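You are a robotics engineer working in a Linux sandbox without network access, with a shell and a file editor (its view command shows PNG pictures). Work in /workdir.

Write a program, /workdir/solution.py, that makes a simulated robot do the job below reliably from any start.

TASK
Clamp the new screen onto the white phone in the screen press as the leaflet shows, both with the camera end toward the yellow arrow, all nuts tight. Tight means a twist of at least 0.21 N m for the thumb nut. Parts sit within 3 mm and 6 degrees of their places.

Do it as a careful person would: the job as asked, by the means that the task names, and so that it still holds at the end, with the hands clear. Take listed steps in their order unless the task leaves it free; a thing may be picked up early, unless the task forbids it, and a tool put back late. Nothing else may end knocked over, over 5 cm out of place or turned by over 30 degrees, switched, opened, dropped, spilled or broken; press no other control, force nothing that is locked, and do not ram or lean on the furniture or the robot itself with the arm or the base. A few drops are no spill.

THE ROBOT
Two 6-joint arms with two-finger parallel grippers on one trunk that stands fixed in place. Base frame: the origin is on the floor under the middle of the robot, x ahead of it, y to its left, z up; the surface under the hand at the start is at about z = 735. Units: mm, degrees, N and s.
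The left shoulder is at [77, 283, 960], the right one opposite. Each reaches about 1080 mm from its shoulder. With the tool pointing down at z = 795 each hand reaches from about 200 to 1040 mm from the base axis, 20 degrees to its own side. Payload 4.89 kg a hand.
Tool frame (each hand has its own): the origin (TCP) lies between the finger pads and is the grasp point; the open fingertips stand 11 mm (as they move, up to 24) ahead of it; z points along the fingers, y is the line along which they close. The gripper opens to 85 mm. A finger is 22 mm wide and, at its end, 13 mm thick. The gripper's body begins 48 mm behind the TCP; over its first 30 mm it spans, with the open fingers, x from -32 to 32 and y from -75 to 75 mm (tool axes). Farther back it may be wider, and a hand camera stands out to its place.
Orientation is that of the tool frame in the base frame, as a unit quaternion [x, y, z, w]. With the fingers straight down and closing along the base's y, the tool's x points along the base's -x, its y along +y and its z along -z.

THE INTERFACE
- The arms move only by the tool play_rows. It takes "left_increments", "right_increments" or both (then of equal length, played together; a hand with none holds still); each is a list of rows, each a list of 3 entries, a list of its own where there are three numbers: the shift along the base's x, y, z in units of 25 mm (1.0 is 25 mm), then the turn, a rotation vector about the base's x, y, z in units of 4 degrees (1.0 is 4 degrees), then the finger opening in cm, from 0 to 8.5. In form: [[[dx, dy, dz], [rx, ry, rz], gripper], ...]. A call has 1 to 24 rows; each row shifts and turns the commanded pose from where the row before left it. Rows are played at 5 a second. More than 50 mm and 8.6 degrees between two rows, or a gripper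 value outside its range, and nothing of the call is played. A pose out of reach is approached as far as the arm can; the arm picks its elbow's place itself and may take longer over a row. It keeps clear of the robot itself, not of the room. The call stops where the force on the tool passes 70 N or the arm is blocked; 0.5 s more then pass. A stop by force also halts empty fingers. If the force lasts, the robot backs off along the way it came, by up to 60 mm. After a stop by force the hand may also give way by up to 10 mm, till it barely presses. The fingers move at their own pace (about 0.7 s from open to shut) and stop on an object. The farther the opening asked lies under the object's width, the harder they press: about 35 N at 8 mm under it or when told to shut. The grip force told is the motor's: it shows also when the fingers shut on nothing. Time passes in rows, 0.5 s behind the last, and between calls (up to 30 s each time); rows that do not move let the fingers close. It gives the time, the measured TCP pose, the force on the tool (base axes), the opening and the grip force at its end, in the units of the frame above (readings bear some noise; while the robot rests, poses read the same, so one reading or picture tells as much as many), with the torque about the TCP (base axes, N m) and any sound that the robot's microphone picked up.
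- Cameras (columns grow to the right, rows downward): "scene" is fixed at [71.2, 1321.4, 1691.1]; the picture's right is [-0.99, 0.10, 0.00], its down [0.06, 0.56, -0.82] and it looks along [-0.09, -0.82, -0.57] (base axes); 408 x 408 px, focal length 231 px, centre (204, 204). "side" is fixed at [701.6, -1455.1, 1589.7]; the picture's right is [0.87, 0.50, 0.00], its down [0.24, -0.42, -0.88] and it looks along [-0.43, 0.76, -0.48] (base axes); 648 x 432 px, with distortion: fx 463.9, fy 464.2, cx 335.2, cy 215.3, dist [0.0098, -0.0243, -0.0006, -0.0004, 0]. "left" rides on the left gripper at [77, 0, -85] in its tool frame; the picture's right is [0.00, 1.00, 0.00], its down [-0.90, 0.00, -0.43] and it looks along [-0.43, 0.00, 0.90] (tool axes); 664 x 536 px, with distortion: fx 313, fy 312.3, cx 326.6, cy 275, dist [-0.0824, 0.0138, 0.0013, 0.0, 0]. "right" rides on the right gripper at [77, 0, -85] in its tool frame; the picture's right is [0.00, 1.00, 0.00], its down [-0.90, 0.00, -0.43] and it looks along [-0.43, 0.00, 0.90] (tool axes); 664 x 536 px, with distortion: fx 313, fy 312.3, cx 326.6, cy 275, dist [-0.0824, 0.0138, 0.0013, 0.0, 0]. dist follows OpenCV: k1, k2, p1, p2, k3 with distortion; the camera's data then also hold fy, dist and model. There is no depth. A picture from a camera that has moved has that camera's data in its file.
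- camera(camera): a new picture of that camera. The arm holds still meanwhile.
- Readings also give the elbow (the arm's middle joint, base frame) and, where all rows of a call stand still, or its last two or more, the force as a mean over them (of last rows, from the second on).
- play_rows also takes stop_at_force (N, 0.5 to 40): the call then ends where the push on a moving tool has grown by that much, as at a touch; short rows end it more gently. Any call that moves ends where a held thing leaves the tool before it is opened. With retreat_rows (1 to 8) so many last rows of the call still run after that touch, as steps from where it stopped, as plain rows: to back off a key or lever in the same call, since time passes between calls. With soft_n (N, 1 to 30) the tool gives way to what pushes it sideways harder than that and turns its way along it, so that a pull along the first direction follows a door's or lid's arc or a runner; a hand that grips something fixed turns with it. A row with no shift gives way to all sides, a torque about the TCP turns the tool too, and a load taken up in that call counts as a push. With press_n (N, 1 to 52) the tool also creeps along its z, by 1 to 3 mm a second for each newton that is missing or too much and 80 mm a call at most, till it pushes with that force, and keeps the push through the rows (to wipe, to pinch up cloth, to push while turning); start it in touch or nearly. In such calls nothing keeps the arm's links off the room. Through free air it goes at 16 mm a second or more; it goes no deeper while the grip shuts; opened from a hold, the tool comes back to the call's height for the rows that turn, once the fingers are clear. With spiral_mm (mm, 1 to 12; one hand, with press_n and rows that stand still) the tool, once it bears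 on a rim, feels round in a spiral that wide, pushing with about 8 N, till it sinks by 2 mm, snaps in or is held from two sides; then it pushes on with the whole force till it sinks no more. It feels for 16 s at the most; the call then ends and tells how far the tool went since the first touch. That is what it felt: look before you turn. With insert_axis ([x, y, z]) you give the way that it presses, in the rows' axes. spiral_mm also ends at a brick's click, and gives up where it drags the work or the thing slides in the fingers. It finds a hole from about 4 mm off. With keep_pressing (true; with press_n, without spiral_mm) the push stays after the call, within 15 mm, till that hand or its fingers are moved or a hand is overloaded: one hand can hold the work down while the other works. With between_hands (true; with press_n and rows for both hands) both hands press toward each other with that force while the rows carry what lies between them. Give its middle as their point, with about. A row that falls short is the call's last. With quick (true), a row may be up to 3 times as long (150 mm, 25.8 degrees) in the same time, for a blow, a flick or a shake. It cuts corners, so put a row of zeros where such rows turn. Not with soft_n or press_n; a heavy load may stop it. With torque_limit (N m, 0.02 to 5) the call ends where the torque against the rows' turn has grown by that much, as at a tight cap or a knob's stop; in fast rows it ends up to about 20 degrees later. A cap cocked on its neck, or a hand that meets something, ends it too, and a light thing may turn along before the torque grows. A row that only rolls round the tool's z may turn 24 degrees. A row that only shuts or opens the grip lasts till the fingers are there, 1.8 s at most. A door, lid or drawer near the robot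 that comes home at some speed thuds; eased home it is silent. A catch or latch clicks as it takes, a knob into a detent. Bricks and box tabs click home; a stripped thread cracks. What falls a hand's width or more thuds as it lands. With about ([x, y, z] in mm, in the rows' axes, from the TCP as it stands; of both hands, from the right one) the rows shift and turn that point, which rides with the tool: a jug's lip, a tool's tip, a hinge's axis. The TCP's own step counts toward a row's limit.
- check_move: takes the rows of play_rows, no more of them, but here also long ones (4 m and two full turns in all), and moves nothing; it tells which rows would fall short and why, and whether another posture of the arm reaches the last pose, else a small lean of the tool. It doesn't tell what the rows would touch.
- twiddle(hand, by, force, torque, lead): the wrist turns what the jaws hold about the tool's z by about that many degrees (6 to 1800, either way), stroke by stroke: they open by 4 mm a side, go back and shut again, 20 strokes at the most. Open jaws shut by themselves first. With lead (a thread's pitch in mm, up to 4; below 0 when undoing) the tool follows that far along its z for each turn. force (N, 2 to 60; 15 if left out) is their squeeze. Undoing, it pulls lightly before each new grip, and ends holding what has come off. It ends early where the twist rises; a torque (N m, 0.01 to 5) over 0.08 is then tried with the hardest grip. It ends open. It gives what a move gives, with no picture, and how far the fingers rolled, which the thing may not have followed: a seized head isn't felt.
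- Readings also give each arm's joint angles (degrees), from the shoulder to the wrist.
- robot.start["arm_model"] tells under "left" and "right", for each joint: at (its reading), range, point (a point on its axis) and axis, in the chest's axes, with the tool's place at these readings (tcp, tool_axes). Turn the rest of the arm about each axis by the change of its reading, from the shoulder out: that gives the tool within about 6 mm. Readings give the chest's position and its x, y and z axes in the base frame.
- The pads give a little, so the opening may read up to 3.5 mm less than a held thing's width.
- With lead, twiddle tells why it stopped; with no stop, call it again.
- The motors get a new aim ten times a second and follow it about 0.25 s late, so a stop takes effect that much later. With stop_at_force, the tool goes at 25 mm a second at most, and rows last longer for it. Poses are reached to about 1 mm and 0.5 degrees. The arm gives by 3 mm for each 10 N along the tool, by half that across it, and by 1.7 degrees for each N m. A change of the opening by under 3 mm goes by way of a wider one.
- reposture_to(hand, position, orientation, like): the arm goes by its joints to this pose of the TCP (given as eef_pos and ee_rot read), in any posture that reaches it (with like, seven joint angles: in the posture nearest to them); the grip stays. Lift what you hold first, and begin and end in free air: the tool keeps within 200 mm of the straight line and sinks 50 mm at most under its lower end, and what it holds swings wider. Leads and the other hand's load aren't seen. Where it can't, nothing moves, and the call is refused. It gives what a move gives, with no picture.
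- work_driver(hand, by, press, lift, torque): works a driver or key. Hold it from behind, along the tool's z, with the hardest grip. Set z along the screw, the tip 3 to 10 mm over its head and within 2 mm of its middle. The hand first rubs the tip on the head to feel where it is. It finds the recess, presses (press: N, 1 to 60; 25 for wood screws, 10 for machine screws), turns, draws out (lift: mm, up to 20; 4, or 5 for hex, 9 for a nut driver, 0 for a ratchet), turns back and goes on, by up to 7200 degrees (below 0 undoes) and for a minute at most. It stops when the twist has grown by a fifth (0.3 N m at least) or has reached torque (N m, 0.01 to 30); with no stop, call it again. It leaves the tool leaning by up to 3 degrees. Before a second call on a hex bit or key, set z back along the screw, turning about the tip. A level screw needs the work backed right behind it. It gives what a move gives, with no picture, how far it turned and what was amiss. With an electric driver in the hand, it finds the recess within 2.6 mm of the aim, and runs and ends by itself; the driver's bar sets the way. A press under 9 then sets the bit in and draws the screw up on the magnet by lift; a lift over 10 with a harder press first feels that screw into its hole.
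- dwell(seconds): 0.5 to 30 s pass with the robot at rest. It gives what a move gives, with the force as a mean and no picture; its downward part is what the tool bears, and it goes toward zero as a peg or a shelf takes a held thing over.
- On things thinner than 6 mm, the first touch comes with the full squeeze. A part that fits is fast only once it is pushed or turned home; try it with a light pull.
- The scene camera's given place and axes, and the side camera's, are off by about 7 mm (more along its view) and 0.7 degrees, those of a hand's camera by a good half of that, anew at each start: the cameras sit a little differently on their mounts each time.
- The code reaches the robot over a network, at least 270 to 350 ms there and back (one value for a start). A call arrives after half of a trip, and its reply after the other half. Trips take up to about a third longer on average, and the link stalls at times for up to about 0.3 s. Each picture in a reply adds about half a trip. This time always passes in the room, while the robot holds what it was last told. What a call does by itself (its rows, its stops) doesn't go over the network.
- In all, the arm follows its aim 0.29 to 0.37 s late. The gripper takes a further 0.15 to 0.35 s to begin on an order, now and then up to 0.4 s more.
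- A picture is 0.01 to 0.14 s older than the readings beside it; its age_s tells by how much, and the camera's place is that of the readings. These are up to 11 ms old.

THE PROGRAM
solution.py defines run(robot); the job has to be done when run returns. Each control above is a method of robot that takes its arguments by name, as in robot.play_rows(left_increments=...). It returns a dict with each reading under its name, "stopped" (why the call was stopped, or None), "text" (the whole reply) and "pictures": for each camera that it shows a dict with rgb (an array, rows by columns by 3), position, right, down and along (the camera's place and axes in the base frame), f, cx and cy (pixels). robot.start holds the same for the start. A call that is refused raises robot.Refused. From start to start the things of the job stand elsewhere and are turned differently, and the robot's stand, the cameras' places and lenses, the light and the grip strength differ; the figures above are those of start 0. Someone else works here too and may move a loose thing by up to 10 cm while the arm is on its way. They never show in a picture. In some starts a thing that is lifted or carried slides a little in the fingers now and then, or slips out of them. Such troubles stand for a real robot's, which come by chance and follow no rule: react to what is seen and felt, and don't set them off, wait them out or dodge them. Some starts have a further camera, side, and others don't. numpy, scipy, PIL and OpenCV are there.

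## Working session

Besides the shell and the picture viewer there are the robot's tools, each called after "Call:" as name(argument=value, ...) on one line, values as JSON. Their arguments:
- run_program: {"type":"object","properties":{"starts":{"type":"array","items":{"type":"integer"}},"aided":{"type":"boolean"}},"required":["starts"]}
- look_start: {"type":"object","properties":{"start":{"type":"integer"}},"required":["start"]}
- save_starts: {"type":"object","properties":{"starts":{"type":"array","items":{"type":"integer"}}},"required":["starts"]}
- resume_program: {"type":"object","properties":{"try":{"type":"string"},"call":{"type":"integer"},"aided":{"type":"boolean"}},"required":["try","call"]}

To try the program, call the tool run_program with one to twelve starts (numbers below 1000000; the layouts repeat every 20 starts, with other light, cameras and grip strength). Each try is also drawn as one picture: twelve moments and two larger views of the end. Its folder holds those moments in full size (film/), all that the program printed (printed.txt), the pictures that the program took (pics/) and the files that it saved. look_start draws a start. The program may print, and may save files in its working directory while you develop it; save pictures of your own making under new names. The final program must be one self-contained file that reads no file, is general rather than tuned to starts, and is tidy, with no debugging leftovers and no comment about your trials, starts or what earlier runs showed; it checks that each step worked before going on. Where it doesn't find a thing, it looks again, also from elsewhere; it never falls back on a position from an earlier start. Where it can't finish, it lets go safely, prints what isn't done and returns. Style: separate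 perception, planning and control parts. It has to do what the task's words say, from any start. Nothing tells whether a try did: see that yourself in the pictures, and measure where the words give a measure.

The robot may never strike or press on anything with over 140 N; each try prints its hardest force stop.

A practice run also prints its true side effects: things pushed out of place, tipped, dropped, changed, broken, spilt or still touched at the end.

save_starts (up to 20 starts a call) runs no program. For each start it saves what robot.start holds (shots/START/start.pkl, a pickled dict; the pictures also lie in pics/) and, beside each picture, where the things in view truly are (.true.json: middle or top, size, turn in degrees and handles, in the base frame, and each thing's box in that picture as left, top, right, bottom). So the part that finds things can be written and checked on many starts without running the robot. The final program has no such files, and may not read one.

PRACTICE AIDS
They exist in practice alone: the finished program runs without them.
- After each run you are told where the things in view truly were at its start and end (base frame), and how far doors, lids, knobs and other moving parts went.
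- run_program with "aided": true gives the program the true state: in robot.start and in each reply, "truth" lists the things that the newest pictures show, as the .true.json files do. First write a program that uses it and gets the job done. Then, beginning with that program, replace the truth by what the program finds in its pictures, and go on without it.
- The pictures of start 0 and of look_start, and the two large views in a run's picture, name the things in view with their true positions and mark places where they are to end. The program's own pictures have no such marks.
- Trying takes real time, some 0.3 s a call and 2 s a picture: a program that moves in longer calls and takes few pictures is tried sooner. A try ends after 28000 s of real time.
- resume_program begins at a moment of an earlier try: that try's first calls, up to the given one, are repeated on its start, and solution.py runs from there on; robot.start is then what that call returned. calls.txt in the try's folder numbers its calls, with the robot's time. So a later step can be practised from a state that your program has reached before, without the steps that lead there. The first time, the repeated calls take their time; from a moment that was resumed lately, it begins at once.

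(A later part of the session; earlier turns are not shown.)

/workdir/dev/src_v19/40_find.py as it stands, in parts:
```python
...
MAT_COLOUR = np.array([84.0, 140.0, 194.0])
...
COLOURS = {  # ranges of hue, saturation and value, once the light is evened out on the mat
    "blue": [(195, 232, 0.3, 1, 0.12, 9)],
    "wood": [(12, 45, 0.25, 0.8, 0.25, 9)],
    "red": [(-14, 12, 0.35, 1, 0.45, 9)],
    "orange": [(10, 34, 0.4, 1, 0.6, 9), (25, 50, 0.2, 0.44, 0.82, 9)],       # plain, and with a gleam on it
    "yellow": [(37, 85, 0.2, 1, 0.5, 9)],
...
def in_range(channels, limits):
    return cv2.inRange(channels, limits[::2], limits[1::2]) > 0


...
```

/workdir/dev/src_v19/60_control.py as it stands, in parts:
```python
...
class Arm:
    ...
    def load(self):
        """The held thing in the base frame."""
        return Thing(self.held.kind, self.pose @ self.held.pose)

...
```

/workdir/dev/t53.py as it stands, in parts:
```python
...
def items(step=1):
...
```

```bash
cd /workdir/dev; cat dbg.py resume.py exp5.py exp4.py; cat t55.py; cat ed.py; cat show.py
```

```text
import pickle,time,traceback,re
np.set_printoptions(precision=2,suppress=True,linewidth=170)
_log=open('log.txt','w');_n=[0];_calls=[0];_J=[None]
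def ps(p): return f"({p.p[0]:.1f},{p.p[1]:.1f},{p.p[2]:.1f}) y{p.yaw:.1f} t{p.tilt:.1f}"
def log(*a): print(*a,file=_log,flush=True)
def _extra(a): return [l for l in a.reply['text'].split('\n') if not l.startswith(('left','right','chest','clock','stopped'))] or ''
def st(a,tag): log(f"  [{tag}] #{_calls[0]} t={a.reply['clock']} {ps(a.pose)} F{a.force} w={a.opening} g={a.reply[a.side+'_gripper_force']}", (a.reply['stopped'] or '')[:60 if 'changed by' in (a.reply['stopped'] or '') else 300], _extra(a))
class _R:
    def __init__(s,r): s._r=r;s.start=r.start;s.Refused=r.Refused
    def __getattr__(s,k):
        f=getattr(s._r,k)
        def g(**kw):
            _calls[0]+=1;o=f(**kw)
            if k=='camera':
                _n[0]+=1;a=_J[0].arm;b=_J[0].bench
                pickle.dump({**a.reply,**o,'mount':a.mount.values,'press':(b.press.R,b.press.p) if b and b.press else None,'held':(a.held.kind.name,a.held.pose.R,a.held.pose.p) if a.held else None},open(f'v{_n[0]:03d}.pkl','wb'))
            if k!='check_move' and k!='camera' and any('sound' in x or 'hear' in x for x in o): log('    SOUND',_calls[0],[(x,o[x]) for x in o if 'sound' in x or 'hear' in x])
            if k=='check_move' and any('fall short' in x for x in o): log('    check_move:',o['text'][:110].replace('\n',' '))
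            return o
        return g
def _wrap(cls,name,after=None,before=None):
    f=getattr(cls,name)
    def g(s,*a,**k):
        if before: before(s,*a,**k)
        r=f(s,*a,**k)
        if after: after(s,r,*a,**k)
        return r
    setattr(cls,name,g)
def _things(b): return '; '.join(f'{t.kind.name[:6]} {ps(t.pose)} q{t.quality:.2f}' for t in b.loose)
_wrap(Job,'__init__',lambda s,r,*a:_J.__setitem__(0,s))
_wrap(Job,'persist',before=lambda s,step,seat:log(f'== {step.__name__} {seat.kind.name} #{_calls[0]} t={s.arm.reply["clock"]}'))
_wrap(Job,'take_stock',before=lambda s,seat:st(s.arm,'TAKE STOCK'))
_wrap(Scout,'survey',lambda s,r,*a:log(f'  survey {s.arm.side} pic{_n[0]} press {ps(s.bench.press)} mount {s.arm.mount.values-s.arm.mount.nominal} unexpl {int(s.bench.unexplained.sum()*2.25)}\n     ',_things(s.bench)))
_wrap(Scout,'check_seat',lambda s,r,seat:log(f'  seat pic{_n[0]} q{r.quality:.2f} {ps(s.bench.placed(seat).pose.inverse()@r.pose)}'))
_wrap(Handler,'hover',lambda s,r,g:log(f'  hover pic{_n[0]+1} {g.thing.kind.name} {ps(g.thing.pose)} h{g.pose.heading:.0f} tilt{g.pose.tilt:.0f} {type(g).__name__} c{g.cost:.1f}'))
_wrap(Handler,'reach_down',lambda s,r,g:st(s.arm,f'down dz={(g.pose.inverse()@s.arm.pose).p}'),lambda s,g:log(f'  {type(g).__name__} {g.thing.kind.name} {ps(g.thing.pose)} q{g.thing.quality:.2f} h{g.pose.heading:.0f} {g.held().pose.p if isinstance(g,Grasp) else g.way} tilt{g.pose.tilt:.0f} open{g.opening:.0f} depth{g.depth:.1f} cost{g.cost:.1f}'))
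_wrap(Handler,'pick',lambda s,r,g:st(s.arm,'picked'))
_wrap(Handler,'set_aside',lambda s,r,o,**k:log('  set aside',ps(s.bench.loose[-1].pose)))
_h=[None]
_wrap(Handler,'aim_at',lambda s,r,seat:log(f'  aim pic{_n[0]} held {s.arm.held.pose.p} d{(_h[0].inverse()@s.arm.held.pose).p}{turn_vector((_h[0].inverse()@s.arm.held.pose).R)} q{_q[-2:]} dpress {s.bench.press.p-_h[1].p}'),lambda s,seat:_h.__setitem__(slice(None),[s.arm.held.pose,s.bench.press]))
_wrap(Handler,'push_home',lambda s,r,g,e:st(s.arm,f'pushed {s.arm.pose.p-g.p}'))
_wrap(Arm,'feel',lambda s,r,g,f,**k:r and st(s,f'  touch{f} left {s.pose.p[2]-g.p[2]:.1f}'))
_wrap(Arm,'feel_for_hole',lambda s,r:st(s,'spiral'))
_wrap(Arm,'twiddle',lambda s,r,by,k:st(s,f'twiddle {by:.0f} {k} T{s.reply[s.side+"_torque"]}'))
_wrap(Arm,'settle',lambda s,r,g,*a:(_calls[0]-_c0[0]>3 or np.linalg.norm(s.pose.p-g.p)>1) and log(f'    settle n={_calls[0]-_c0[0]} {s.pose.p-g.p}'),lambda s,g,*a:_c0.__setitem__(0,_calls[0]));_c0=[0]
_wrap(Arm,'trim',before=lambda s:s.aim.gap_to(s.pose)[0]>3.5 and log(f'    off #{_calls[0]} {s.pose.p-s.aim.p} F{s.force}'))
_wrap(Handler,'shove',lambda s,r,g:st(s.arm,'shoved'))
_wrap(Handler,'catches_on_guides',lambda s,r,h:st(s.arm,f'guides pic{_n[0]} caught={r} q{_q[-2:]} {turn_vector(s.arm.load().pose.R.T@_L[0].pose.R)}'));_L=[None]
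_wrap(Handler,'measure_load',lambda s,r,v:_L.__setitem__(0,r))
_wrap(Bench,'checked',lambda s,r,t:log(f'  silhouette {t.kind.name} {ps(s.press.inverse()@t.pose)} down={t.is_face_down} q{t.quality:.2f} ->',r and f'{ps(r.pose)} down={r.is_face_down} q{r.quality:.2f}'))
_wrap(Job,'employ',lambda s,r,a,i:log('ARM',a.side))
_wrap(Scout,'glance',lambda s,r:log(f'    glance pic{_n[0]} n={len(s.bench.loose)}'))
_q=[];_fp=fit_pose
def fit_pose(*a,**k):
    r=_fp(*a,**k);_q.append(round(float(r.quality),2));del _q[:-4];return r
_si=Setback.__init__
def _sinit(s,m): _si(s,m);log(f'!! SETBACK #{_calls[0]} pic{_n[0]} q{_q}',m)
Setback.__init__=_sinit
_run=run
def run(robot):
    try:_run(_R(robot))
    except Exception: log(traceback.format_exc());raise
    log('END',_calls[0],_n[0],_J[0].arm.reply['clock'])

_MODEL={'left': {'at': [8.4, 8.91, 0.0, 93.32, 102.25, 89.98, 8.43], 'range': [[-170.0, 170.0], [-95.0, 112.0], [0.0, 0.0], [2.0, 164.0], [-66.0, 273.0], [-170.0, 170.0], [-175.0, 175.0]], 'point': [[60.0, 420.0, 0.0], [39.8, 283.5, 0.0], [39.8, 283.5, 0.0], [124.1, 403.5, 419.9], [503.1, 347.5, 336.8], [484.6, 221.9, 336.8], [583.5, 207.2, 236.8]], 'axis': [[0.0, 0.0, -1.0], [0.1461, 0.9893, 0.0], [0.0, 0.0, 0.0], [0.1461, 0.9893, 0.0], [-0.1461, -0.9893, 0.0], [0.9893, -0.1461, 0.0003], [-0.0002, 0.0003, 1.0]], 'slides': [False, False, False, False, False, False, False], 'tcp': [583.6, 207.2, 94.8], 'tool_axes': [[-1.0, -0.0006, -0.0002], [-0.0006, 1.0, -0.0003], [0.0002, -0.0003, -1.0]]}, 'right': {'at': [-3.97, 6.69, 0.0, 104.1, 110.8, 90.01, -3.99], 'range': [[-170.0, 170.0], [-95.0, 112.0], [0.0, 0.0], [2.0, 164.0], [-66.0, 273.0], [-170.0, 170.0], [-175.0, 175.0]], 'point': [[60.0, -420.0, 0.0], [69.6, -282.3, 0.0], [69.6, -282.3, 0.0], [109.9, -416.4, 422.1], [475.5, -441.8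, 282.9], [484.3, -315.1, 282.9], [584.0, -322.1, 182.9]], 'axis': [[0.0, 0.0, 1.0], [0.0692, 0.9976, 0.0], [0.0, 0.0, 0.0], [0.0692, 0.9976, 0.0], [-0.0692, -0.9976, 0.0], [-0.9976, 0.0692, -0.0001], [0.0001, -0.0001, -1.0]], 'slides': [False, False, False, False, False, False, False], 'tcp': [584.1, -322.1, 40.9], 'tool_axes': [[-1.0, -0.0004, -0.0001], [-0.0004, 1.0, -0.0001], [0.0001, -0.0001, -1.0]]}}
_run2=run
def run(robot):
    s=robot.start
    if 'scene' not in s.get('pictures',{}) or 'arm_model' not in s:
        s=dict(s);s.update(robot.dwell(seconds=0.5));s['pictures']={}
        for c in ('scene','left','right'): s['pictures'].update(robot.camera(camera=c)['pictures'])
        s.setdefault('arm_model',_MODEL)
        class W:
            start=s;Refused=robot.Refused
            def __getattr__(self,k): return getattr(robot,k)
        return _run2(W())
    _run2(robot)

def _flip(job,kind):
    b,arm=job.bench,job.arm
    t=clearest(b.of_kind(kind));b.loose.remove(t);t=Thing(kind,t.turned_over().pose,.75);b.loose.append(t)
    plan,_=cheapest([(0,p,None) for p in grasps_of(t,b,True) if can_be_tipped(p.held())],arm)
    job.hand.hover(plan);job.hand.pick(plan);job.hand.set_aside(t.pose);st(arm,'tipped')
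    p=b.loose.pop().middle*[1,1,0]+[0,0,740]
    job.scout.look_from([[viewpoint(p,h,0,230) for h in(0,40,-40)]]);log('BACK',kind.name,'pic',_n[0])
    job.scout.survey()
def _jobrun(job):
    park(job.idle);job.scout.survey()
    for kind in (PHONE,SCREEN):
        try:_flip(job,kind)
        except Setback: job.get_clear();job.scout.survey()
Job.run=_jobrun

_rng=np.random.default_rng();_drop=[None];_T=[None]
_TN={BED:'red rubber bed',PHONE:'white phone body',SCREEN:'new screen',PAD:'yellow rubber pad',PLATE:'pressure plate',BAR:'cross bar',BUFFER:'rubber buffer',NUT:'thumb nut'}
_mv=Arm.move;_ins=Handler.insert
def _insert(s,seat):
    _drop[0]=seat if seat in _todo else None
    return _ins(s,seat)
def _move(s,*goals,**k):
    if _drop[0] and s.held and len(goals)>3:
        seat=_drop[0];_drop[0]=None;_todo.remove(seat);kind=s.held.kind
        poses=s.waypoints(goals);poses=poses+poses[-1:]*2;rows=s.rows(poses)[:24];n=max(1,len(rows)-2-int(_rng.integers(2,7)))
        for r in rows[n:]: r[2]=(kind.width+8)/10
        s.read(s.robot.play_rows(**{s.side+'_increments':rows}));s.aim=s.pose;s.held=None;s.asked_opening=kind.width+8
        s.robot.dwell(seconds=0.5);_T[0]=kind;log('DROP',kind.name,n,len(rows));raise Setback('dropped on purpose')
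    return _mv(s,*goals,**k)
Arm.move=_move;Handler.insert=_insert
_lk=Arm.look;_seen={}
def _look(s):
    reply=s.robot.camera(camera=s.side)
    for t in reply.get('truth',[]):
        if _T[0] and t['name']==_TN[_T[0]]: _seen[tuple(t['centre'])]=t
    return s.view_of(reply['pictures'][s.side])
Arm.look=_look
_ts=Job.take_stock
def _take(s,seat):
    _seen.clear()
    try:_ts(s,seat)
    finally:
        for t in _seen.values():
            c=s.bench.press.inverse().apply(t['centre'])
            if seat.kind.count==1 or t['tilt']>20 or t['foot_top_z'][0]>745: log('TRUTH',_n[0],t['name'],c.round(),'yaw',round(wrap(t['yaw']+90-s.bench.press.yaw)),'tilt',t['tilt'],t['foot_top_z'],'| seen:',[(s.bench.press.inverse().apply(u.pose.p).round().tolist(),round(u.pose.tilt),round(float(u.quality),2),int(u.is_face_down)) for u in s.bench.of_kind(seat.kind)][:4],seat in s.bench.mounted)
Job.take_stock=_take
def _jobrun(job):
    global _todo
    S=job.seats;job.seats=S[:8]+[S[11]];_todo=S[:6]+[S[7],S[11]];job.ATTEMPTS=5
    park(job.idle)
    for seat in job.seats:
        try: job.persist(job.fit_nut if seat.kind is NUT else job.fit_part,seat)
        except Setback:
            log('FAILED',seat.kind.name)
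            if seat.kind is not BUFFER: raise
Job.run=_jobrun
from devlib import *
import collections
C=pickle.load(open('/tmp/C.pkl','rb'))
def hsv(x):
    h,s,v=cv2.split(cv2.cvtColor(x[None].astype(np.float32)/255,cv2.COLOR_RGB2HSV));return np.dstack([(h+60)%360-60,s,v])
def masks(x,m,new):
    gain=MAT_COLOUR/np.median(m,0)
    if new:
        ok=m[m.max(1)<248]
        if len(ok)>10: tint=MAT_COLOUR/np.median(ok,0);gain=tint*gain[1]/tint[1]
    e=x*gain;ch=hsv(e);M={n:np.any([in_range(ch,l) for l in r],0)[0] for n,r in COLOURS.items()}
    if new:
        gl=(x[:,0]>246)&(e[:,2]<0.9*e[:,1])
        for n in('orange','yellow','brass'):M[n]|=gl
    return M
for new in 0,1:
  R=collections.defaultdict(list)
  for run,k,n,m,P in C:
    for g in 1,200,220:
        f=1 if g==1 else g/np.median(m[:,1]);mm=np.clip(m*f,0,255);sh=[]
        for col,w,x in P:
            M=masks(np.clip(x*f,0,255),mm,new);s=M[col].mean();sh.append(s if w>0 else 1+.7*w*s)
            if w>0 and n=='pressure plate': R[g,'X plate as yellow'].append(1-M['yellow'].mean())
            if w>0 and n=='yellow pad': R[g,'X pad as pale'].append(1-M['pale'].mean())
            if w>0 and n=='red bed': R[g,'X bed as yellow'].append(1-M['yellow'].mean())
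        R[g,n].append(min(sh,default=0))
  print('new',new)
  for n in sorted({n for g,n in R}):
    print(f'{n:18}',*[f'| g{g} <.6: {(np.array(R[g,n])<.6).mean():.3f} <.42: {(np.array(R[g,n])<.42).mean():.3f}' for g in(1,200,220)])
def sub(f,a,b):
    f='/workdir/dev/src/'+f;s=open(f).read();assert s.count(a)==1,(f,a,s.count(a));open(f,'w').write(s.replace(a,b))
def cut(f,a,z,b=''):
    f='/workdir/dev/src/'+f;s=open(f).read();assert s.count(a)==1,(f,a,s.count(a));i=s.index(a);j=s.index(z,i+1) if z else len(s);open(f,'w').write(s[:i]+b+s[j:])
from devlib import *
KINDS={k.name:k for k in PARTS}
def lv(run,n):
    m={};v=loadv(f'/workdir/runs/{run}/v{n:03d}.pkl',m);v.mount.values=v.o['mount'];v.press=Pose(*v.o['press']) if v.o.get('press') else None
    h=v.o.get('held');v.held=Thing(KINDS[h[0]],v.tool@Pose(h[1],h[2])) if h else None
    return v
if __name__=='__main__':
    ims=[]
    for a in sys.argv[1:]:
        r,ns=a.split(':');r=glob.glob(f'/workdir/runs/{r.replace("_","_start")}')[0].split('/')[-1]
        for n in ns.split(','):
            im=draw(lv(r,int(n)),mask=False);cv2.putText(im,f'{r} {n}',(5,525),0,.7,(0,255,255),2);ims.append(im)
    im=grid(ims,min(3,len(ims)));k=min(1,1400/im.shape[1]);cv2.imwrite('/tmp/a.png',cv2.resize(im,None,fx=k,fy=k,interpolation=cv2.INTER_AREA))
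```

```bash
cd /workdir/dev; cat > t56.py <<'EOF'
from devlib import *
import collections
C=pickle.load(open('/tmp/C.pkl','rb'))
def hsv(x):
    h,s,v=cv2.split(cv2.cvtColor(x[None].astype(np.float32)/255,cv2.COLOR_RGB2HSV));return np.dstack([(h+60)%360-60,s,v])
def masks(x,m,new):
    gain=MAT_COLOUR/np.median(m,0)
    if new:
        ok=m[m.max(1)<248]
        if len(ok)>10: tint=MAT_COLOUR/np.median(ok,0);gain=tint*gain[1]/tint[1]
    e=x*gain;ch=hsv(e);M={n:np.any([in_range(ch,l) for l in r],0)[0] for n,r in COLOURS.items()}
    if new:
        gl=(x[:,0]>246)&(e[:,2]<0.9*e[:,1])&(x[:,1]>new)
        for n in('orange','yellow','brass'):M[n]|=gl
    return M
for new in 0,170,200:
  R=collections.defaultdict(list)
  for run,k,n,m,P in C:
    for g in 1,200,220:
        f=1 if g==1 else g/np.median(m[:,1]);mm=np.clip(m*f,0,255);sh=[]
        for col,w,x in P:
            M=masks(np.clip(x*f,0,255),mm,new);s=M[col].mean();sh.append(s if w>0 else 1+.7*w*s)
            if n=='thumb nut': R[g,f'nut patch {w}'].append(sh[-1])
            if w>0 and n=='pressure plate': R[g,'X plate as yellow'].append(1-M['yellow'].mean())
            if w>0 and n=='yellow pad': R[g,'X pad as pale'].append(1-M['pale'].mean())
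            if w>0 and n=='red bed': R[g,'X bed as yellow'].append(1-M['yellow'].mean())
        R[g,n].append(min(sh,default=0))
  print('new',new)
  for n in sorted({n for g,n in R}):
    print(f'{n:18}',*[f'| g{g} <.6: {(np.array(R[g,n])<.6).mean():.3f} <.42: {(np.array(R[g,n])<.42).mean():.3f}' for g in(1,200,220)])
EOF
ls -la /tmp/C.pkl; time python t56.py; cat devlib.py; cat t24.py
```

```text
-rw-r--r-- 1 agent agent 11064218 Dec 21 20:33 /tmp/C.pkl
new 0
X bed as yellow    | g1 <.6: 0.000 <.42: 0.000 | g200 <.6: 0.000 <.42: 0.000 | g220 <.6: 0.000 <.42: 0.000
X pad as pale      | g1 <.6: 0.008 <.42: 0.008 | g200 <.6: 0.205 <.42: 0.150 | g220 <.6: 0.614 <.42: 0.567
X plate as yellow  | g1 <.6: 0.000 <.42: 0.000 | g200 <.6: 0.000 <.42: 0.000 | g220 <.6: 0.000 <.42: 0.000
buffer             | g1 <.6: 0.009 <.42: 0.007 | g200 <.6: 0.029 <.42: 0.009 | g220 <.6: 0.086 <.42: 0.029
cross bar          | g1 <.6: 0.060 <.42: 0.038 | g200 <.6: 0.565 <.42: 0.416 | g220 <.6: 0.749 <.42: 0.578
nut patch -0.4     | g1 <.6: 0.000 <.42: 0.000 | g200 <.6: 0.000 <.42: 0.000 | g220 <.6: 0.000 <.42: 0.000
nut patch -1.0     | g1 <.6: 0.027 <.42: 0.014 | g200 <.6: 0.027 <.42: 0.013 | g220 <.6: 0.018 <.42: 0.004
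nut patch 1.0      | g1 <.6: 0.019 <.42: 0.008 | g200 <.6: 0.145 <.42: 0.104 | g220 <.6: 0.316 <.42: 0.262
phone              | g1 <.6: 0.016 <.42: 0.000 | g200 <.6: 0.032 <.42: 0.000 | g220 <.6: 0.378 <.42: 0.065
press              | g1 <.6: 0.012 <.42: 0.012 | g200 <.6: 0.327 <.42: 0.304 | g220 <.6: 0.719 <.42: 0.677
pressure plate     | g1 <.6: 0.000 <.42: 0.000 | g200 <.6: 0.000 <.42: 0.000 | g220 <.6: 0.000 <.42: 0.000
red bed            | g1 <.6: 0.000 <.42: 0.000 | g200 <.6: 0.010 <.42: 0.010 | g220 <.6: 0.019 <.42: 0.010
screen             | g1 <.6: 0.011 <.42: 0.000 | g200 <.6: 0.000 <.42: 0.000 | g220 <.6: 0.000 <.42: 0.000
thumb nut          | g1 <.6: 0.034 <.42: 0.019 | g200 <.6: 0.157 <.42: 0.109 | g220 <.6: 0.324 <.42: 0.264
yellow pad         | g1 <.6: 0.000 <.42: 0.000 | g200 <.6: 0.087 <.42: 0.063 | g220 <.6: 0.417 <.42: 0.339
new 170
X bed as yellow    | g1 <.6: 0.000 <.42: 0.000 | g200 <.6: 0.000 <.42: 0.000 | g220 <.6: 0.000 <.42: 0.000
X pad as pale      | g1 <.6: 0.008 <.42: 0.000 | g200 <.6: 0.087 <.42: 0.063 | g220 <.6: 0.228 <.42: 0.197
X plate as yellow  | g1 <.6: 0.000 <.42: 0.000 | g200 <.6: 0.000 <.42: 0.000 | g220 <.6: 0.000 <.42: 0.000
buffer             | g1 <.6: 0.009 <.42: 0.007 | g200 <.6: 0.009 <.42: 0.007 | g220 <.6: 0.012 <.42: 0.007
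cross bar          | g1 <.6: 0.029 <.42: 0.006 | g200 <.6: 0.032 <.42: 0.006 | g220 <.6: 0.086 <.42: 0.041
nut patch -0.4     | g1 <.6: 0.000 <.42: 0.000 | g200 <.6: 0.000 <.42: 0.000 | g220 <.6: 0.000 <.42: 0.000
nut patch -1.0     | g1 <.6: 0.027 <.42: 0.014 | g200 <.6: 0.027 <.42: 0.014 | g220 <.6: 0.027 <.42: 0.013
nut patch 1.0      | g1 <.6: 0.019 <.42: 0.008 | g200 <.6: 0.106 <.42: 0.078 | g220 <.6: 0.164 <.42: 0.138
phone              | g1 <.6: 0.016 <.42: 0.000 | g200 <.6: 0.011 <.42: 0.000 | g220 <.6: 0.022 <.42: 0.000
press              | g1 <.6: 0.008 <.42: 0.004 | g200 <.6: 0.042 <.42: 0.035 | g220 <.6: 0.115 <.42: 0.104
pressure plate     | g1 <.6: 0.000 <.42: 0.000 | g200 <.6: 0.000 <.42: 0.000 | g220 <.6: 0.000 <.42: 0.000
red bed            | g1 <.6: 0.000 <.42: 0.000 | g200 <.6: 0.000 <.42: 0.000 | g220 <.6: 0.019 <.42: 0.010
screen             | g1 <.6: 0.011 <.42: 0.000 | g200 <.6: 0.000 <.42: 0.000 | g220 <.6: 0.000 <.42: 0.000
thumb nut          | g1 <.6: 0.034 <.42: 0.019 | g200 <.6: 0.120 <.42: 0.089 | g220 <.6: 0.175 <.42: 0.148
yellow pad         | g1 <.6: 0.000 <.42: 0.000 | g200 <.6: 0.000 <.42: 0.000 | g220 <.6: 0.000 <.42: 0.000
new 200
X bed as yellow    | g1 <.6: 0.000 <.42: 0.000 | g200 <.6: 0.000 <.42: 0.000 | g220 <.6: 0.000 <.42: 0.000
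X pad as pale      | g1 <.6: 0.008 <.42: 0.000 | g200 <.6: 0.087 <.42: 0.063 | g220 <.6: 0.228 <.42: 0.197
X plate as yellow  | g1 <.6: 0.000 <.42: 0.000 | g200 <.6: 0.000 <.42: 0.000 | g220 <.6: 0.000 <.42: 0.000
buffer             | g1 <.6: 0.009 <.42: 0.007 | g200 <.6: 0.009 <.42: 0.007 | g220 <.6: 0.012 <.42: 0.007
cross bar          | g1 <.6: 0.029 <.42: 0.006 | g200 <.6: 0.130 <.42: 0.035 | g220 <.6: 0.235 <.42: 0.108
nut patch -0.4     | g1 <.6: 0.000 <.42: 0.000 | g200 <.6: 0.000 <.42: 0.000 | g220 <.6: 0.000 <.42: 0.000
nut patch -1.0     | g1 <.6: 0.027 <.42: 0.014 | g200 <.6: 0.027 <.42: 0.014 | g220 <.6: 0.027 <.42: 0.013
nut patch 1.0      | g1 <.6: 0.019 <.42: 0.008 | g200 <.6: 0.106 <.42: 0.078 | g220 <.6: 0.164 <.42: 0.138
phone              | g1 <.6: 0.016 <.42: 0.000 | g200 <.6: 0.011 <.42: 0.000 | g220 <.6: 0.022 <.42: 0.000
press              | g1 <.6: 0.008 <.42: 0.004 | g200 <.6: 0.042 <.42: 0.035 | g220 <.6: 0.115 <.42: 0.104
pressure plate     | g1 <.6: 0.000 <.42: 0.000 | g200 <.6: 0.000 <.42: 0.000 | g220 <.6: 0.000 <.42: 0.000
red bed            | g1 <.6: 0.000 <.42: 0.000 | g200 <.6: 0.000 <.42: 0.000 | g220 <.6: 0.019 <.42: 0.010
screen             | g1 <.6: 0.011 <.42: 0.000 | g200 <.6: 0.000 <.42: 0.000 | g220 <.6: 0.000 <.42: 0.000
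thumb nut          | g1 <.6: 0.034 <.42: 0.019 | g200 <.6: 0.120 <.42: 0.089 | g220 <.6: 0.175 <.42: 0.148
yellow pad         | g1 <.6: 0.000 <.42: 0.000 | g200 <.6: 0.000 <.42: 0.000 | g220 <.6: 0.000 <.42: 0.000
import glob,pickle,json,sys,time
for _f in sorted(glob.glob('/workdir/dev/src/[1-9]*.py')): exec(compile(open(_f).read(),_f,'exec'))
np.set_printoptions(precision=2,suppress=True,linewidth=170)
def loadv(f,mounts):
    o=pickle.load(open(f,'rb'));h=list(o['pictures'])[0];p=o['pictures'][h]
    tool=Pose(Rotation.from_quat(o[h+'_ee_rot']).as_matrix(),o[h+'_eef_pos'])
    if h not in mounts: mounts[h]=Mount(p,tool)
    v=View(p,tool,o[h+'_grip_width'],mounts[h]);v.o=o;v.name=f.split('/')[-1];return v
def ps(p): return f"({p.p[0]:.1f},{p.p[1]:.1f},{p.p[2]:.1f}) yaw {p.yaw:.1f} tilt {p.tilt:.1f}"
def draw(v,items=(),k=1,crop=None,mask=True):
    im=np.clip(v.image[:,:,::-1],0,255).astype(np.uint8).copy()
    im=cv2.resize(im,None,fx=k,fy=k,interpolation=cv2.INTER_CUBIC)
    if mask:
        cs,_=cv2.findContours(cv2.resize(v.free.astype(np.uint8),None,fx=k,fy=k,interpolation=cv2.INTER_NEAREST),cv2.RETR_LIST,cv2.CHAIN_APPROX_NONE);cv2.drawContours(im,cs,-1,(255,0,255),1)
    for kind,pose in items:
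        for a in v.project(pose.apply(kind.edges[:,:3])): cv2.circle(im,tuple(np.round((a+.5)*k-.5).astype(int)),1,(0,255,0),-1)
    if crop: im=im[int(crop[1]*k):int(crop[3]*k),int(crop[0]*k):int(crop[2]*k)]
    return im
def grid(L,n):
    L=list(L)
    while len(L)%n:L.append(np.zeros_like(L[0]))
    return np.vstack([np.hstack(L[i:i+n]) for i in range(0,len(L),n)])
NAMES={'screen press base':PRESS,'red rubber bed':BED,'white phone body':PHONE,'new screen':SCREEN,'yellow rubber pad':PAD,'pressure plate':PLATE,'cross bar':BAR,'rubber buffer':BUFFER,'thumb nut':NUT}
def truth_pose(t):
    k=NAMES[t['name']];c=t['centre']
    return k,Pose.level(c[0],c[1],751 if k is PRESS else c[2]+k.height/2,t['yaw']+90)
def loadrun(d,cal=True):
    m={};V=[loadv(f,m) for f in sorted(glob.glob(d+'/v*.pkl'))];T=[]
    for v in V:
        for t in v.o['truth']:
            if t['name'] in NAMES and not any(u['name']==t['name'] and np.linalg.norm(np.subtract(u['centre'],t['centre']))<5 for u in T):T.append(t)
    T=[truth_pose(t) for t in T];press=[p for k,p in T if k is PRESS][0]
    if cal:press=fit_pose(PRESS,press,V[4:7],(20,20,10,.01,.01,10),(14,10)+WIDE,mount=V[0].mount).pose
    return V,T,press
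RUNS=sorted(glob.glob('/workdir/runs/00[89]_*'))
from show import *
class FakeRobot:
    def __init__(s,n): s.start=pickle.load(open(f'/workdir/shots/{n%20}/start.pkl','rb'))
    def check_move(s,**k): return {}
def bench_from(run,ns,mounted=0):
    V=[lv(run,n) for n in ns]
    if ns[0]==1:
        w=lv(run,8)
        for v in V:v.mount.values=w.mount.values;v.press=w.press
    b=Bench(find_mat(V[:4],737));b.press=V[-1].press;b.mounted=seats()[:mounted]
    b.measure_press(V);b.measure_mat(V);b.update(V);return b,V
def things(b):
    for t in b.loose: print('  ',t.kind.name,ps(t.pose),f'q{t.quality:.2f}')
def gs(g): return f'{g.thing.kind.name} h{g.pose.heading:.0f} o{g.held().pose.p[0]:.0f} tilt{g.pose.tilt:.0f} r{g.held().pose.tilt:.0f} g{(g.opening-g.thing.kind.width)/2:.1f} d{g.depth:.1f} c{g.cost:.1f}'
if __name__=='__main__':
    b,V=bench_from('012_start111',range(16,23),2)
    v=lv('012_start111',23);b.update([v]);things(b)
    for t in b.loose:
        if t.kind in (PAD,SCREEN):
            print(t.kind.name,[c.kind.name for c in b.covers(t)])
            for g in sorted(grasps_of(t,b),key=lambda g:g.cost)[:6]:print(gs(g))
    print([t.kind.name for t in obstacles_to(SCREEN,b)])
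real	1m18.825s
user	1m14.295s
sys	0m0.329s
```

```bash
cd /workdir/runs; ls | tail -30; grep -n "== tighten" -A4 023_start142/log.txt | cut -c1-260 | head -130
```

```text
018_start129
018_start130
018_start133
018_start139
018_start146
018_start151
019_start3
019_start5
020_start0
020_start3
021_start129
021_start133
021_start139
021_start146
022_start1
022_start15
022_start4
022_start8
023_start132
023_start134
023_start135
023_start136
023_start137
023_start138
023_start140
023_start141
023_start142
023_start143
023_start153
023_start159
206:== tighten thumb nut #479 t=1284.3
207-  hover pic75 thumb nut (351.0,23.6,812.6) y1.9 t0.0 h-70 tilt0 Grasp c0.4
208-  seat pic75 q0.94 (0.1,0.1,0.2) y-3.4 t0.3
209-  Grasp thumb nut (351.3,24.2,812.8) y-1.7 t0.0 q1.00 h-74 [ 0.    0.   10.45] tilt0 open38 depth13.5 cost0.4
210-  [down dz=[0.2  0.63 0.41]] #489 t=1301.0 (351.8,24.6,822.8) y106.3 t0.4 F[ 0.1 -1.3  0.4] w=38.1 g=0.1  ['head pan, tilt: [5.4, 61.7]']
--
212:== tighten thumb nut #491 t=1385.0
213-  hover pic76 thumb nut (281.9,-70.0,812.6) y1.7 t0.0 h-70 tilt0 Grasp c0.4
214-  seat pic76 q1.00 (0.1,0.1,0.3) y-5.1 t0.2
215-  Grasp thumb nut (281.9,-69.8,812.9) y-3.4 t0.0 q1.00 h-75 [ 0.    0.   10.45] tilt0 open38 depth13.5 cost0.4
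216-  [down dz=[-0.67 -0.51  0.22]] #500 t=1397.8 (281.6,-70.6,823.1) y104.4 t0.3 F[-0.4 -0.5  0.2] w=39.4 g=0.2  ['head pan, tilt: [5.4, 61.7]']
--
218:== tighten thumb nut #502 t=1461.5
219-  hover pic77 thumb nut (353.8,-67.8,812.6) y1.7 t0.0 h-70 tilt0 Grasp c0.4
220-  seat pic77 q1.00 (0.2,0.1,0.5) y10.0 t0.2
221-  Grasp thumb nut (353.9,-67.7,813.1) y11.7 t0.0 q1.00 h-60 [ 0.    0.   10.45] tilt0 open38 depth13.5 cost0.4
222-  [down dz=[ 0.09 -0.24 -0.39]] #510 t=1472.7 (353.6,-67.7,823.9) y119.9 t0.3 F[ 0.1 -0.2  0.3] w=39.4 g=0.1  ['head pan, tilt: [5.4, 61.7]']
--
225:== tighten thumb nut #513 t=1577.7
226-  hover pic78 thumb nut (278.9,22.0,812.6) y1.7 t0.0 h-70 tilt0 Grasp c0.4
227-  seat pic78 q0.94 (0.2,0.1,1.1) y7.4 t0.3
228-  Grasp thumb nut (279.3,22.2,813.7) y9.1 t0.0 q1.00 h-63 [ 0.    0.   10.45] tilt0 open38 depth13.5 cost0.4
229-  [down dz=[ 0.69 -0.87  0.41]] #522 t=1591.4 (278.2,22.4,823.7) y117.1 t0.1 F[0.  0.3 0.4] w=38.4 g=0.0  ['head pan, tilt: [5.4, 61.7]']
--
231:== tighten thumb nut #524 t=1668.0
232-  hover pic79 thumb nut (351.1,24.2,812.6) y1.7 t0.0 h-70 tilt0 Grasp c0.4
233-  seat pic79 q0.94 (0.2,0.1,-2.1) y-6.6 t0.3
234-  Grasp thumb nut (351.1,24.2,810.4) y-4.9 t0.0 q1.00 h-77 [ 0.    0.   10.45] tilt0 open38 depth13.5 cost1.0
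235-  [down dz=[-0.28  1.1  -0.34]] #532 t=1679.8 (352.2,24.2,821.2) y103.2 t0.1 F[-0.4  0.5 -0.2] w=38.0 g=0.1  ['head pan, tilt: [5.4, 61.7]']
--
237:== tighten thumb nut #534 t=1738.1
238-  hover pic80 thumb nut (281.7,-70.1,812.6) y1.7 t0.0 h-70 tilt0 Grasp c0.4
239-  seat pic80 q1.00 (0.1,0.1,-1.8) y17.0 t0.3
240-  Grasp thumb nut (282.0,-70.0,810.8) y18.7 t0.0 q1.00 h-53 [ 0.    0.   10.45] tilt0 open38 depth13.5 cost0.9
241-  [down dz=[-0.2   0.77 -0.06]] #542 t=1750.1 (282.7,-69.7,821.3) y126.5 t0.6 F[0.5 0.  0. ] w=38.2 g=0.1  ['head pan, tilt: [5.4, 61.7]']
--
243:== tighten thumb nut #544 t=1766.2
244-  hover pic81 thumb nut (353.9,-68.0,812.6) y1.7 t0.0 h-70 tilt0 Grasp c0.4
245-  seat pic81 q1.00 (0.2,0.1,-1.8) y18.7 t0.3
246-  Grasp thumb nut (354.0,-67.8,810.7) y20.4 t0.0 q1.00 h-52 [ 0.    0.   10.45] tilt0 open38 depth13.5 cost0.9
247-  [down dz=[-0.36 -0.38 -0.31]] #554 t=1780.6 (353.9,-68.3,821.5) y128.6 t0.1 F[0.8 0.4 0. ] w=37.7 g=0.1  ['head pan, tilt: [5.4, 61.7]']
--
249:== tighten thumb nut #556 t=1797.9
250-  hover pic82 thumb nut (279.1,21.9,812.6) y1.7 t0.0 h-70 tilt0 Grasp c0.4
251-  seat pic82 q0.94 (0.1,0.1,-2.1) y1.7 t0.3
252-  Grasp thumb nut (279.3,22.3,810.5) y3.4 t0.0 q1.00 h-69 [ 0.    0.   10.45] tilt0 open38 depth13.5 cost1.0
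253-  [down dz=[ 0.59 -0.1  -0.6 ]] #565 t=1810.9 (279.0,22.8,821.5) y111.8 t0.1 F[-0.4  0.9 -0.6] w=38.2 g=0.1  ['head pan, tilt: [5.4, 61.7]']
--
255:== tighten thumb nut #567 t=1861.3
256-  hover pic83 thumb nut (351.2,24.3,812.6) y1.7 t0.0 h-70 tilt0 Grasp c0.4
257-  seat pic83 q0.94 (0.2,0.2,-2.4) y21.1 t0.3
258-  Grasp thumb nut (351.2,24.2,810.2) y22.8 t0.0 q1.00 h-49 [ 0.    0.   10.45] tilt0 open38 depth13.5 cost1.1
259-  [down dz=[0.71 0.09 0.72]] #575 t=1873.3 (350.8,24.8,819.9) y130.7 t0.1 F[-0.7  0.1  0.4] w=38.3 g=0.1  ['head pan, tilt: [5.4, 61.7]']
--
261:== tighten thumb nut #577 t=1890.5
262-  hover pic84 thumb nut (281.8,-70.1,812.6) y1.7 t0.0 h-70 tilt0 Grasp c0.4
263-  seat pic84 q1.00 (0.1,0.1,-2.1) y9.7 t0.1
264-  Grasp thumb nut (282.2,-69.9,810.5) y11.4 t0.0 q1.00 h-61 [ 0.    0.   10.45] tilt0 open38 depth13.5 cost1.0
265-  [down dz=[-0.77 -0.07  0.35]] #586 t=1903.6 (282.5,-70.6,820.6) y119.4 t0.1 F[-0.5  0.6  0.5] w=38.1 g=0.1  ['head pan, tilt: [5.4, 61.7]']
--
267:== tighten thumb nut #588 t=1919.3
268-  hover pic85 thumb nut (354.1,-67.8,812.6) y1.7 t0.0 h-70 tilt0 Grasp c0.4
269-  seat pic85 q1.00 (0.2,0.1,-1.9) y18.4 t0.3
270-  Grasp thumb nut (353.9,-67.8,810.7) y20.1 t0.0 q1.00 h-52 [ 0.    0.   10.45] tilt0 open38 depth13.5 cost0.9
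271-  [down dz=[ 0.3  -0.21  0.74]] #599 t=1935.5 (353.6,-67.7,820.4) y128.0 t0.4 F[0.3 0.9 0.5] w=38.4 g=0.0  ['head pan, tilt: [5.4, 61.7]']
--
274:== tighten thumb nut #602 t=2053.1
275-  hover pic86 thumb nut (279.1,21.9,812.6) y1.7 t0.0 h-70 tilt0 Grasp c0.4
276-  seat pic86 q0.94 (0.2,0.1,-2.5) y9.6 t0.3
277-  Grasp thumb nut (279.4,22.0,810.0) y11.4 t0.0 q1.00 h-61 [ 0.    0.   10.45] tilt0 open38 depth13.5 cost1.2
278-  [down dz=[-0.59 -0.1   0.37]] #612 t=2067.3 (279.6,21.4,820.1) y119.3 t0.1 F[-0.4 -0.4 -0.7] w=38.9 g=0.0  ['head pan, tilt: [5.4, 61.7]']
--
280:== tighten thumb nut #614 t=2083.2
281-  hover pic87 thumb nut (351.2,24.0,812.6) y1.8 t0.0 h-70 tilt0 Grasp c0.4
282-  seat pic87 q1.00 (0.2,0.2,-2.4) y21.4 t0.4
283-  Grasp thumb nut (351.5,24.3,810.2) y23.1 t0.0 q1.00 h-85 [ 0.    0.   10.45] tilt0 open38 depth13.5 cost0.4
284-  [down dz=[ 0.71  0.35 -0.27]] #622 t=2094.3 (351.8,25.0,820.9) y95.1 t0.1 F[-0.8 -0.2 -1. ] w=39.0 g=0.1  ['head pan, tilt: [5.4, 61.7]']
--
286:== tighten thumb nut #624 t=2122.8
287-  hover pic88 thumb nut (282.1,-70.0,812.6) y1.7 t0.0 h-70 tilt0 Grasp c0.4
288-  seat pic88 q1.00 (0.0,0.1,-1.7) y16.7 t0.3
289-  Grasp thumb nut (282.1,-69.8,810.9) y18.4 t0.0 q1.00 h-54 [ 0.    0.   10.45] tilt0 open38 depth13.5 cost0.8
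290-  [down dz=[-0.04 -0.27  0.2 ]] #632 t=2135.4 (281.9,-70.0,821.1) y126.4 t0.1 F[-1.1 -1.   0.6] w=38.4 g=0.0  ['head pan, tilt: [5.4, 61.7]']
--
292:== tighten thumb nut #634 t=2150.7
293-  hover pic89 thumb nut (354.0,-67.7,812.6) y1.8 t0.0 h-70 tilt0 Grasp c0.4
294-  seat pic89 q1.00 (0.2,0.1,-1.9) y18.5 t0.3
295-  Grasp thumb nut (354.1,-67.7,810.6) y20.1 t0.0 q1.00 h-52 [ 0.    0.   10.45] tilt0 open38 depth13.5 cost0.9
296-  [down dz=[ 0.63 -0.49  0.08]] #643 t=2163.6 (353.3,-67.5,821.0) y127.8 t0.4 F[ 0.5 -0.4  0.5] w=37.9 g=0.1  ['head pan, tilt: [5.4, 61.7]']
--
298:== tighten thumb nut #645 t=2231.9
299-  hover pic90 thumb nut (279.2,22.0,812.6) y1.7 t0.0 h-70 tilt0 Grasp c0.4
300-  seat pic90 q0.94 (0.1,0.1,-2.5) y9.1 t0.3
301-  Grasp thumb nut (279.4,22.2,810.1) y10.8 t0.0 q1.00 h-61 [ 0.    0.   10.45] tilt0 open38 depth13.5 cost1.1
302-  [down dz=[-0.82  0.25  0.16]] #654 t=2244.5 (280.0,21.6,820.4) y118.6 t0.1 F[-0.5 -0.4 -0.1] w=37.9 g=0.0  ['head pan, tilt: [5.4, 61.7]']
--
304:== tighten thumb nut #656 t=2261.0
305-  hover pic91 thumb nut (351.2,24.2,812.6) y1.7 t0.0 h-70 tilt0 Grasp c0.4
306-  seat pic91 q0.97 (0.2,0.1,-2.3) y21.0 t0.3
307-  Grasp thumb nut (351.3,24.5,810.3) y22.6 t0.0 q1.00 h-49 [ 0.    0.   10.45] tilt0 open38 depth13.5 cost1.1
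308-  [down dz=[-0.25  0.17 -0.39]] #667 t=2276.9 (351.6,24.4,821.1) y130.7 t0.2 F[ 0.  -0.5 -0.4] w=38.4 g=0.0  ['head pan, tilt: [5.4, 61.7]']
--
310:== tighten thumb nut #669 t=2294.5
311-  hover pic92 thumb nut (281.9,-69.7,812.6) y1.7 t0.0 h-70 tilt0 Grasp c0.4
312-  seat pic92 q1.00 (0.1,0.1,-1.7) y16.1 t0.3
313-  Grasp thumb nut (281.7,-69.7,810.9) y17.8 t0.0 q1.00 h-54 [ 0.    0.   10.45] tilt0 open38 depth13.5 cost0.8
314-  [down dz=[-0.47 -0.18  0.32]] #678 t=2307.8 (281.8,-70.2,821.0) y126.0 t0.1 F[ 0.1 -0.8  0.2] w=37.9 g=0.1  ['head pan, tilt: [5.4, 61.7]']
--
316:== tighten thumb nut #680 t=2323.3
317-  hover pic93 thumb nut (353.6,-67.7,812.6) y1.7 t0.0 h-70 tilt0 Grasp c0.4
318-  seat pic93 q1.00 (0.2,0.1,-2.0) y18.6 t0.3
319-  Grasp thumb nut (354.0,-67.7,810.6) y20.2 t0.0 q1.00 h-52 [ 0.    0.   10.45] tilt0 open38 depth13.5 cost1.0
320-  [down dz=[-0.25  0.28  0.12]] #690 t=2337.2 (354.4,-67.7,820.9) y128.2 t0.0 F[1.2 0.3 0. ] w=37.9 g=0.1  ['head pan, tilt: [5.4, 61.7]']
--
322:== tighten thumb nut #692 t=2354.8
323-  hover pic94 thumb nut (279.2,22.1,812.6) y1.6 t0.0 h-70 tilt0 Grasp c0.4
324-  seat pic94 q0.97 (0.1,0.1,-2.5) y8.3 t0.2
325-  Grasp thumb nut (279.3,22.2,810.0) y9.9 t0.0 q1.00 h-62 [ 0.    0.   10.45] tilt0 open38 depth13.5 cost1.2
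326-  [down dz=[-0.26  0.22 -0.5 ]] #703 t=2370.8 (279.6,22.1,821.0) y117.7 t0.1 F[ 0.2  0.1 -1. ] w=38.1 g=0.0  ['head pan, tilt: [5.4, 61.7]']
```

```bash
cd /workdir/runs; sed -n 206,330p 023_start142/log.txt | grep -E "twiddle|seat pic" | cut -c1-420 | sed 's/head pan.*//' | head -60; grep -h twiddle 023_start142/log.txt | tail -5 | cut -c1-700
```

```text
  seat pic75 q0.94 (0.1,0.1,0.2) y-3.4 t0.3
  [twiddle 1152 0.3 T[0.02, 0.03, 0.01]] #490 t=1383.0 (351.0,24.3,821.3) y98.8 t0.3 F[ 0.2 -0.9 -0.3] w=39.4 g=0.1 the twist at the wrist rose to the torque asked for ['
  seat pic76 q1.00 (0.1,0.1,0.3) y-5.1 t0.2
  [twiddle 1152 0.3 T[0.0, -0.02, 0.0]] #501 t=1459.5 (282.0,-69.8,820.6) y101.8 t1.1 F[ 0.4 -0.1  0.9] w=39.4 g=0.0 the twist at the wrist rose to the torque asked for ['
  seat pic77 q1.00 (0.2,0.1,0.5) y10.0 t0.2
  [twiddle 1152 0.3 T[-0.03, 0.01, 0.01]] #511 t=1526.6 (353.5,-67.8,822.0) y7.9 t0.6 F[-0.7 -0.3  0.5] w=42.0 g=0.1 it turns too hard, or the strokes slip, at about 0.25 N m ['
  [twiddle 512 0.3 T[-0.01, 0.05, 0.0]] #512 t=1575.7 (353.5,-68.2,820.9) y47.4 t1.3 F[ 0.   0.  -0.2] w=39.5 g=0.1 the twist at the wrist rose to the torque asked for ['
  seat pic78 q0.94 (0.2,0.1,1.1) y7.4 t0.3
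  [twiddle 1152 0.3 T[-0.01, -0.04, 0.03]] #523 t=1666.0 (279.0,22.8,820.6) y71.4 t0.4 F[ 0.   0.  -0.1] w=41.3 g=0.1 the twist at the wrist rose to the torque asked for ['
  seat pic79 q0.94 (0.2,0.1,-2.1) y-6.6 t0.3
  [twiddle 1152 0.3 T[0.0, 0.03, 0.02]] #533 t=1736.1 (350.6,24.6,820.0) y142.9 t0.3 F[-0.9  0.2  0. ] w=39.9 g=0.2 the twist at the wrist rose to the torque asked for ['
  seat pic80 q1.00 (0.1,0.1,-1.8) y17.0 t0.3
  [twiddle 1152 0.3 T[-0.02, -0.02, 0.02]] #543 t=1764.2 (281.8,-70.3,821.6) y100.9 t0.5 F[-0.3  0.3  0. ] w=42.2 g=0.1 the twist at the wrist rose to the torque asked for ['
  seat pic81 q1.00 (0.2,0.1,-1.8) y18.7 t0.3
  [twiddle 1152 0.3 T[0.02, 0.0, 0.0]] #555 t=1795.9 (354.1,-68.1,821.6) y140.8 t0.3 F[-0.1  0.4 -0.3] w=41.3 g=0.0 the twist at the wrist rose to the torque asked for ['
  seat pic82 q0.94 (0.1,0.1,-2.1) y1.7 t0.3
  [twiddle 1152 0.3 T[0.01, -0.02, 0.01]] #566 t=1859.3 (279.0,22.0,821.9) y141.1 t0.5 F[ 0.   1.  -0.6] w=39.7 g=0.0 the twist at the wrist rose to the torque asked for ['
  seat pic83 q0.94 (0.2,0.2,-2.4) y21.1 t0.3
  [twiddle 1152 0.3 T[0.02, 0.0, -0.01]] #576 t=1888.6 (349.9,24.9,820.0) y144.0 t0.1 F[0.1 1.1 0.5] w=41.1 g=0.1 the twist at the wrist rose to the torque asked for ['
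  seat pic84 q1.00 (0.1,0.1,-2.1) y9.7 t0.1
  [twiddle 1152 0.3 T[-0.01, 0.0, 0.0]] #587 t=1917.3 (282.0,-70.4,820.7) y101.1 t0.2 F[ 0.4 -0.2 -0.2] w=42.0 g=0.0 the twist at the wrist rose to the torque asked for ['
  seat pic85 q1.00 (0.2,0.1,-1.9) y18.4 t0.3
  [twiddle 1152 0.3 T[-0.02, 0.02, 0.0]] #600 t=2007.0 (353.8,-68.0,818.7) y-39.2 t0.4 F[-0.2 -0.3 -0.3] w=41.1 g=0.0  ['
  [twiddle 291 0.3 T[0.01, 0.0, 0.01]] #601 t=2051.1 (353.7,-68.0,818.6) y95.5 t0.3 F[-0.4  0.3  0.4] w=38.9 g=0.1 the twist at the wrist rose to the torque asked for ['
  seat pic86 q0.94 (0.2,0.1,-2.5) y9.6 t0.3
  [twiddle 1152 0.3 T[0.01, -0.03, 0.01]] #613 t=2081.2 (279.2,21.2,820.2) y94.6 t0.6 F[ 1.   0.  -1.2] w=42.2 g=0.1 the twist at the wrist rose to the torque asked for ['
  seat pic87 q1.00 (0.2,0.2,-2.4) y21.4 t0.4
  [twiddle 1152 0.3 T[-0.01, 0.01, -0.03]] #623 t=2120.8 (350.8,24.3,820.8) y142.7 t0.1 F[-0.3 -1.3  0.3] w=40.5 g=0.1 the twist at the wrist rose to the torque asked for ['
  seat pic88 q1.00 (0.0,0.1,-1.7) y16.7 t0.3
  [twiddle 1152 0.3 T[-0.01, -0.01, 0.02]] #633 t=2148.7 (281.9,-70.0,821.3) y101.2 t0.4 F[ 0.2 -0.1 -0.1] w=41.9 g=0.2 the twist at the wrist rose to the torque asked for ['
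  seat pic89 q1.00 (0.2,0.1,-1.9) y18.5 t0.3
  [twiddle 1152 0.3 T[0.0, 0.02, 0.01]] #644 t=2229.8 (353.8,-68.1,818.2) y95.6 t0.5 F[-0.3  0.7  1.1] w=41.2 g=0.1 the twist at the wrist rose to the torque asked for ['
  seat pic90 q0.94 (0.1,0.1,-2.5) y9.1 t0.3
  [twiddle 1152 0.3 T[0.02, -0.03, 0.02]] #655 t=2259.0 (279.1,21.0,820.2) y93.6 t0.1 F[ 0.8 -0.5 -0.1] w=42.2 g=0.1 the twist at the wrist rose to the torque asked for ['
  seat pic91 q0.97 (0.2,0.1,-2.3) y21.0 t0.3
  [twiddle 1152 0.3 T[0.03, 0.0, 0.01]] #668 t=2292.5 (351.1,24.2,821.0) y143.6 t0.3 F[-0.1  0.1 -0.1] w=41.2 g=0.1 the twist at the wrist rose to the torque asked for ['
  seat pic92 q1.00 (0.1,0.1,-1.7) y16.1 t0.3
  [twiddle 1152 0.3 T[0.04, 0.01, 0.04]] #679 t=2321.3 (281.8,-70.3,821.0) y100.9 t0.0 F[0.1 0.  0.2] w=41.6 g=0.0 the twist at the wrist rose to the torque asked for ['
  seat pic93 q1.00 (0.2,0.1,-2.0) y18.6 t0.3
  [twiddle 1152 0.3 T[-0.03, -0.01, -0.03]] #691 t=2352.8 (354.6,-68.4,820.9) y140.6 t0.2 F[-0.4  0.   0. ] w=41.0 g=0.0 the twist at the wrist rose to the torque asked for ['
  seat pic94 q0.97 (0.1,0.1,-2.5) y8.3 t0.2
  [twiddle 1152 0.3 T[0.01, 0.01, 0.02]] #704 t=2407.7 (278.9,22.4,820.2) y90.5 t0.2 F[ 0.2 -0.6  0.9] w=41.9 g=0.1 the twist at the wrist rose to the torque asked for ['
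  [twiddle 1152 0.3 T[0.02, -0.03, 0.02]] #655 t=2259.0 (279.1,21.0,820.2) y93.6 t0.1 F[ 0.8 -0.5 -0.1] w=42.2 g=0.1 the twist at the wrist rose to the torque asked for ['head pan, tilt: [5.4, 61.7]', 'fingers rolled: 18.0', 'strokes: 2']
  [twiddle 1152 0.3 T[0.03, 0.0, 0.01]] #668 t=2292.5 (351.1,24.2,821.0) y143.6 t0.3 F[-0.1  0.1 -0.1] w=41.2 g=0.1 the twist at the wrist rose to the torque asked for ['head pan, tilt: [5.4, 61.7]', 'fingers rolled: 41.0', 'strokes: 2']
  [twiddle 1152 0.3 T[0.04, 0.01, 0.04]] #679 t=2321.3 (281.8,-70.3,821.0) y100.9 t0.0 F[0.1 0.  0.2] w=41.6 g=0.0 the twist at the wrist rose to the torque asked for ['head pan, tilt: [5.4, 61.7]', 'fingers rolled: 19.0', 'strokes: 2']
  [twiddle 1152 0.3 T[-0.03, -0.01, -0.03]] #691 t=2352.8 (354.6,-68.4,820.9) y140.6 t0.2 F[-0.4  0.   0. ] w=41.0 g=0.0 the twist at the wrist rose to the torque asked for ['head pan, tilt: [5.4, 61.7]', 'fingers rolled: 40.0', 'strokes: 2']
  [twiddle 1152 0.3 T[0.01, 0.01, 0.02]] #704 t=2407.7 (278.9,22.4,820.2) y90.5 t0.2 F[ 0.2 -0.6  0.9] w=41.9 g=0.1 the twist at the wrist rose to the torque asked for ['head pan, tilt: [5.4, 61.7]', 'fingers rolled: 255.0', 'strokes: 5']
```

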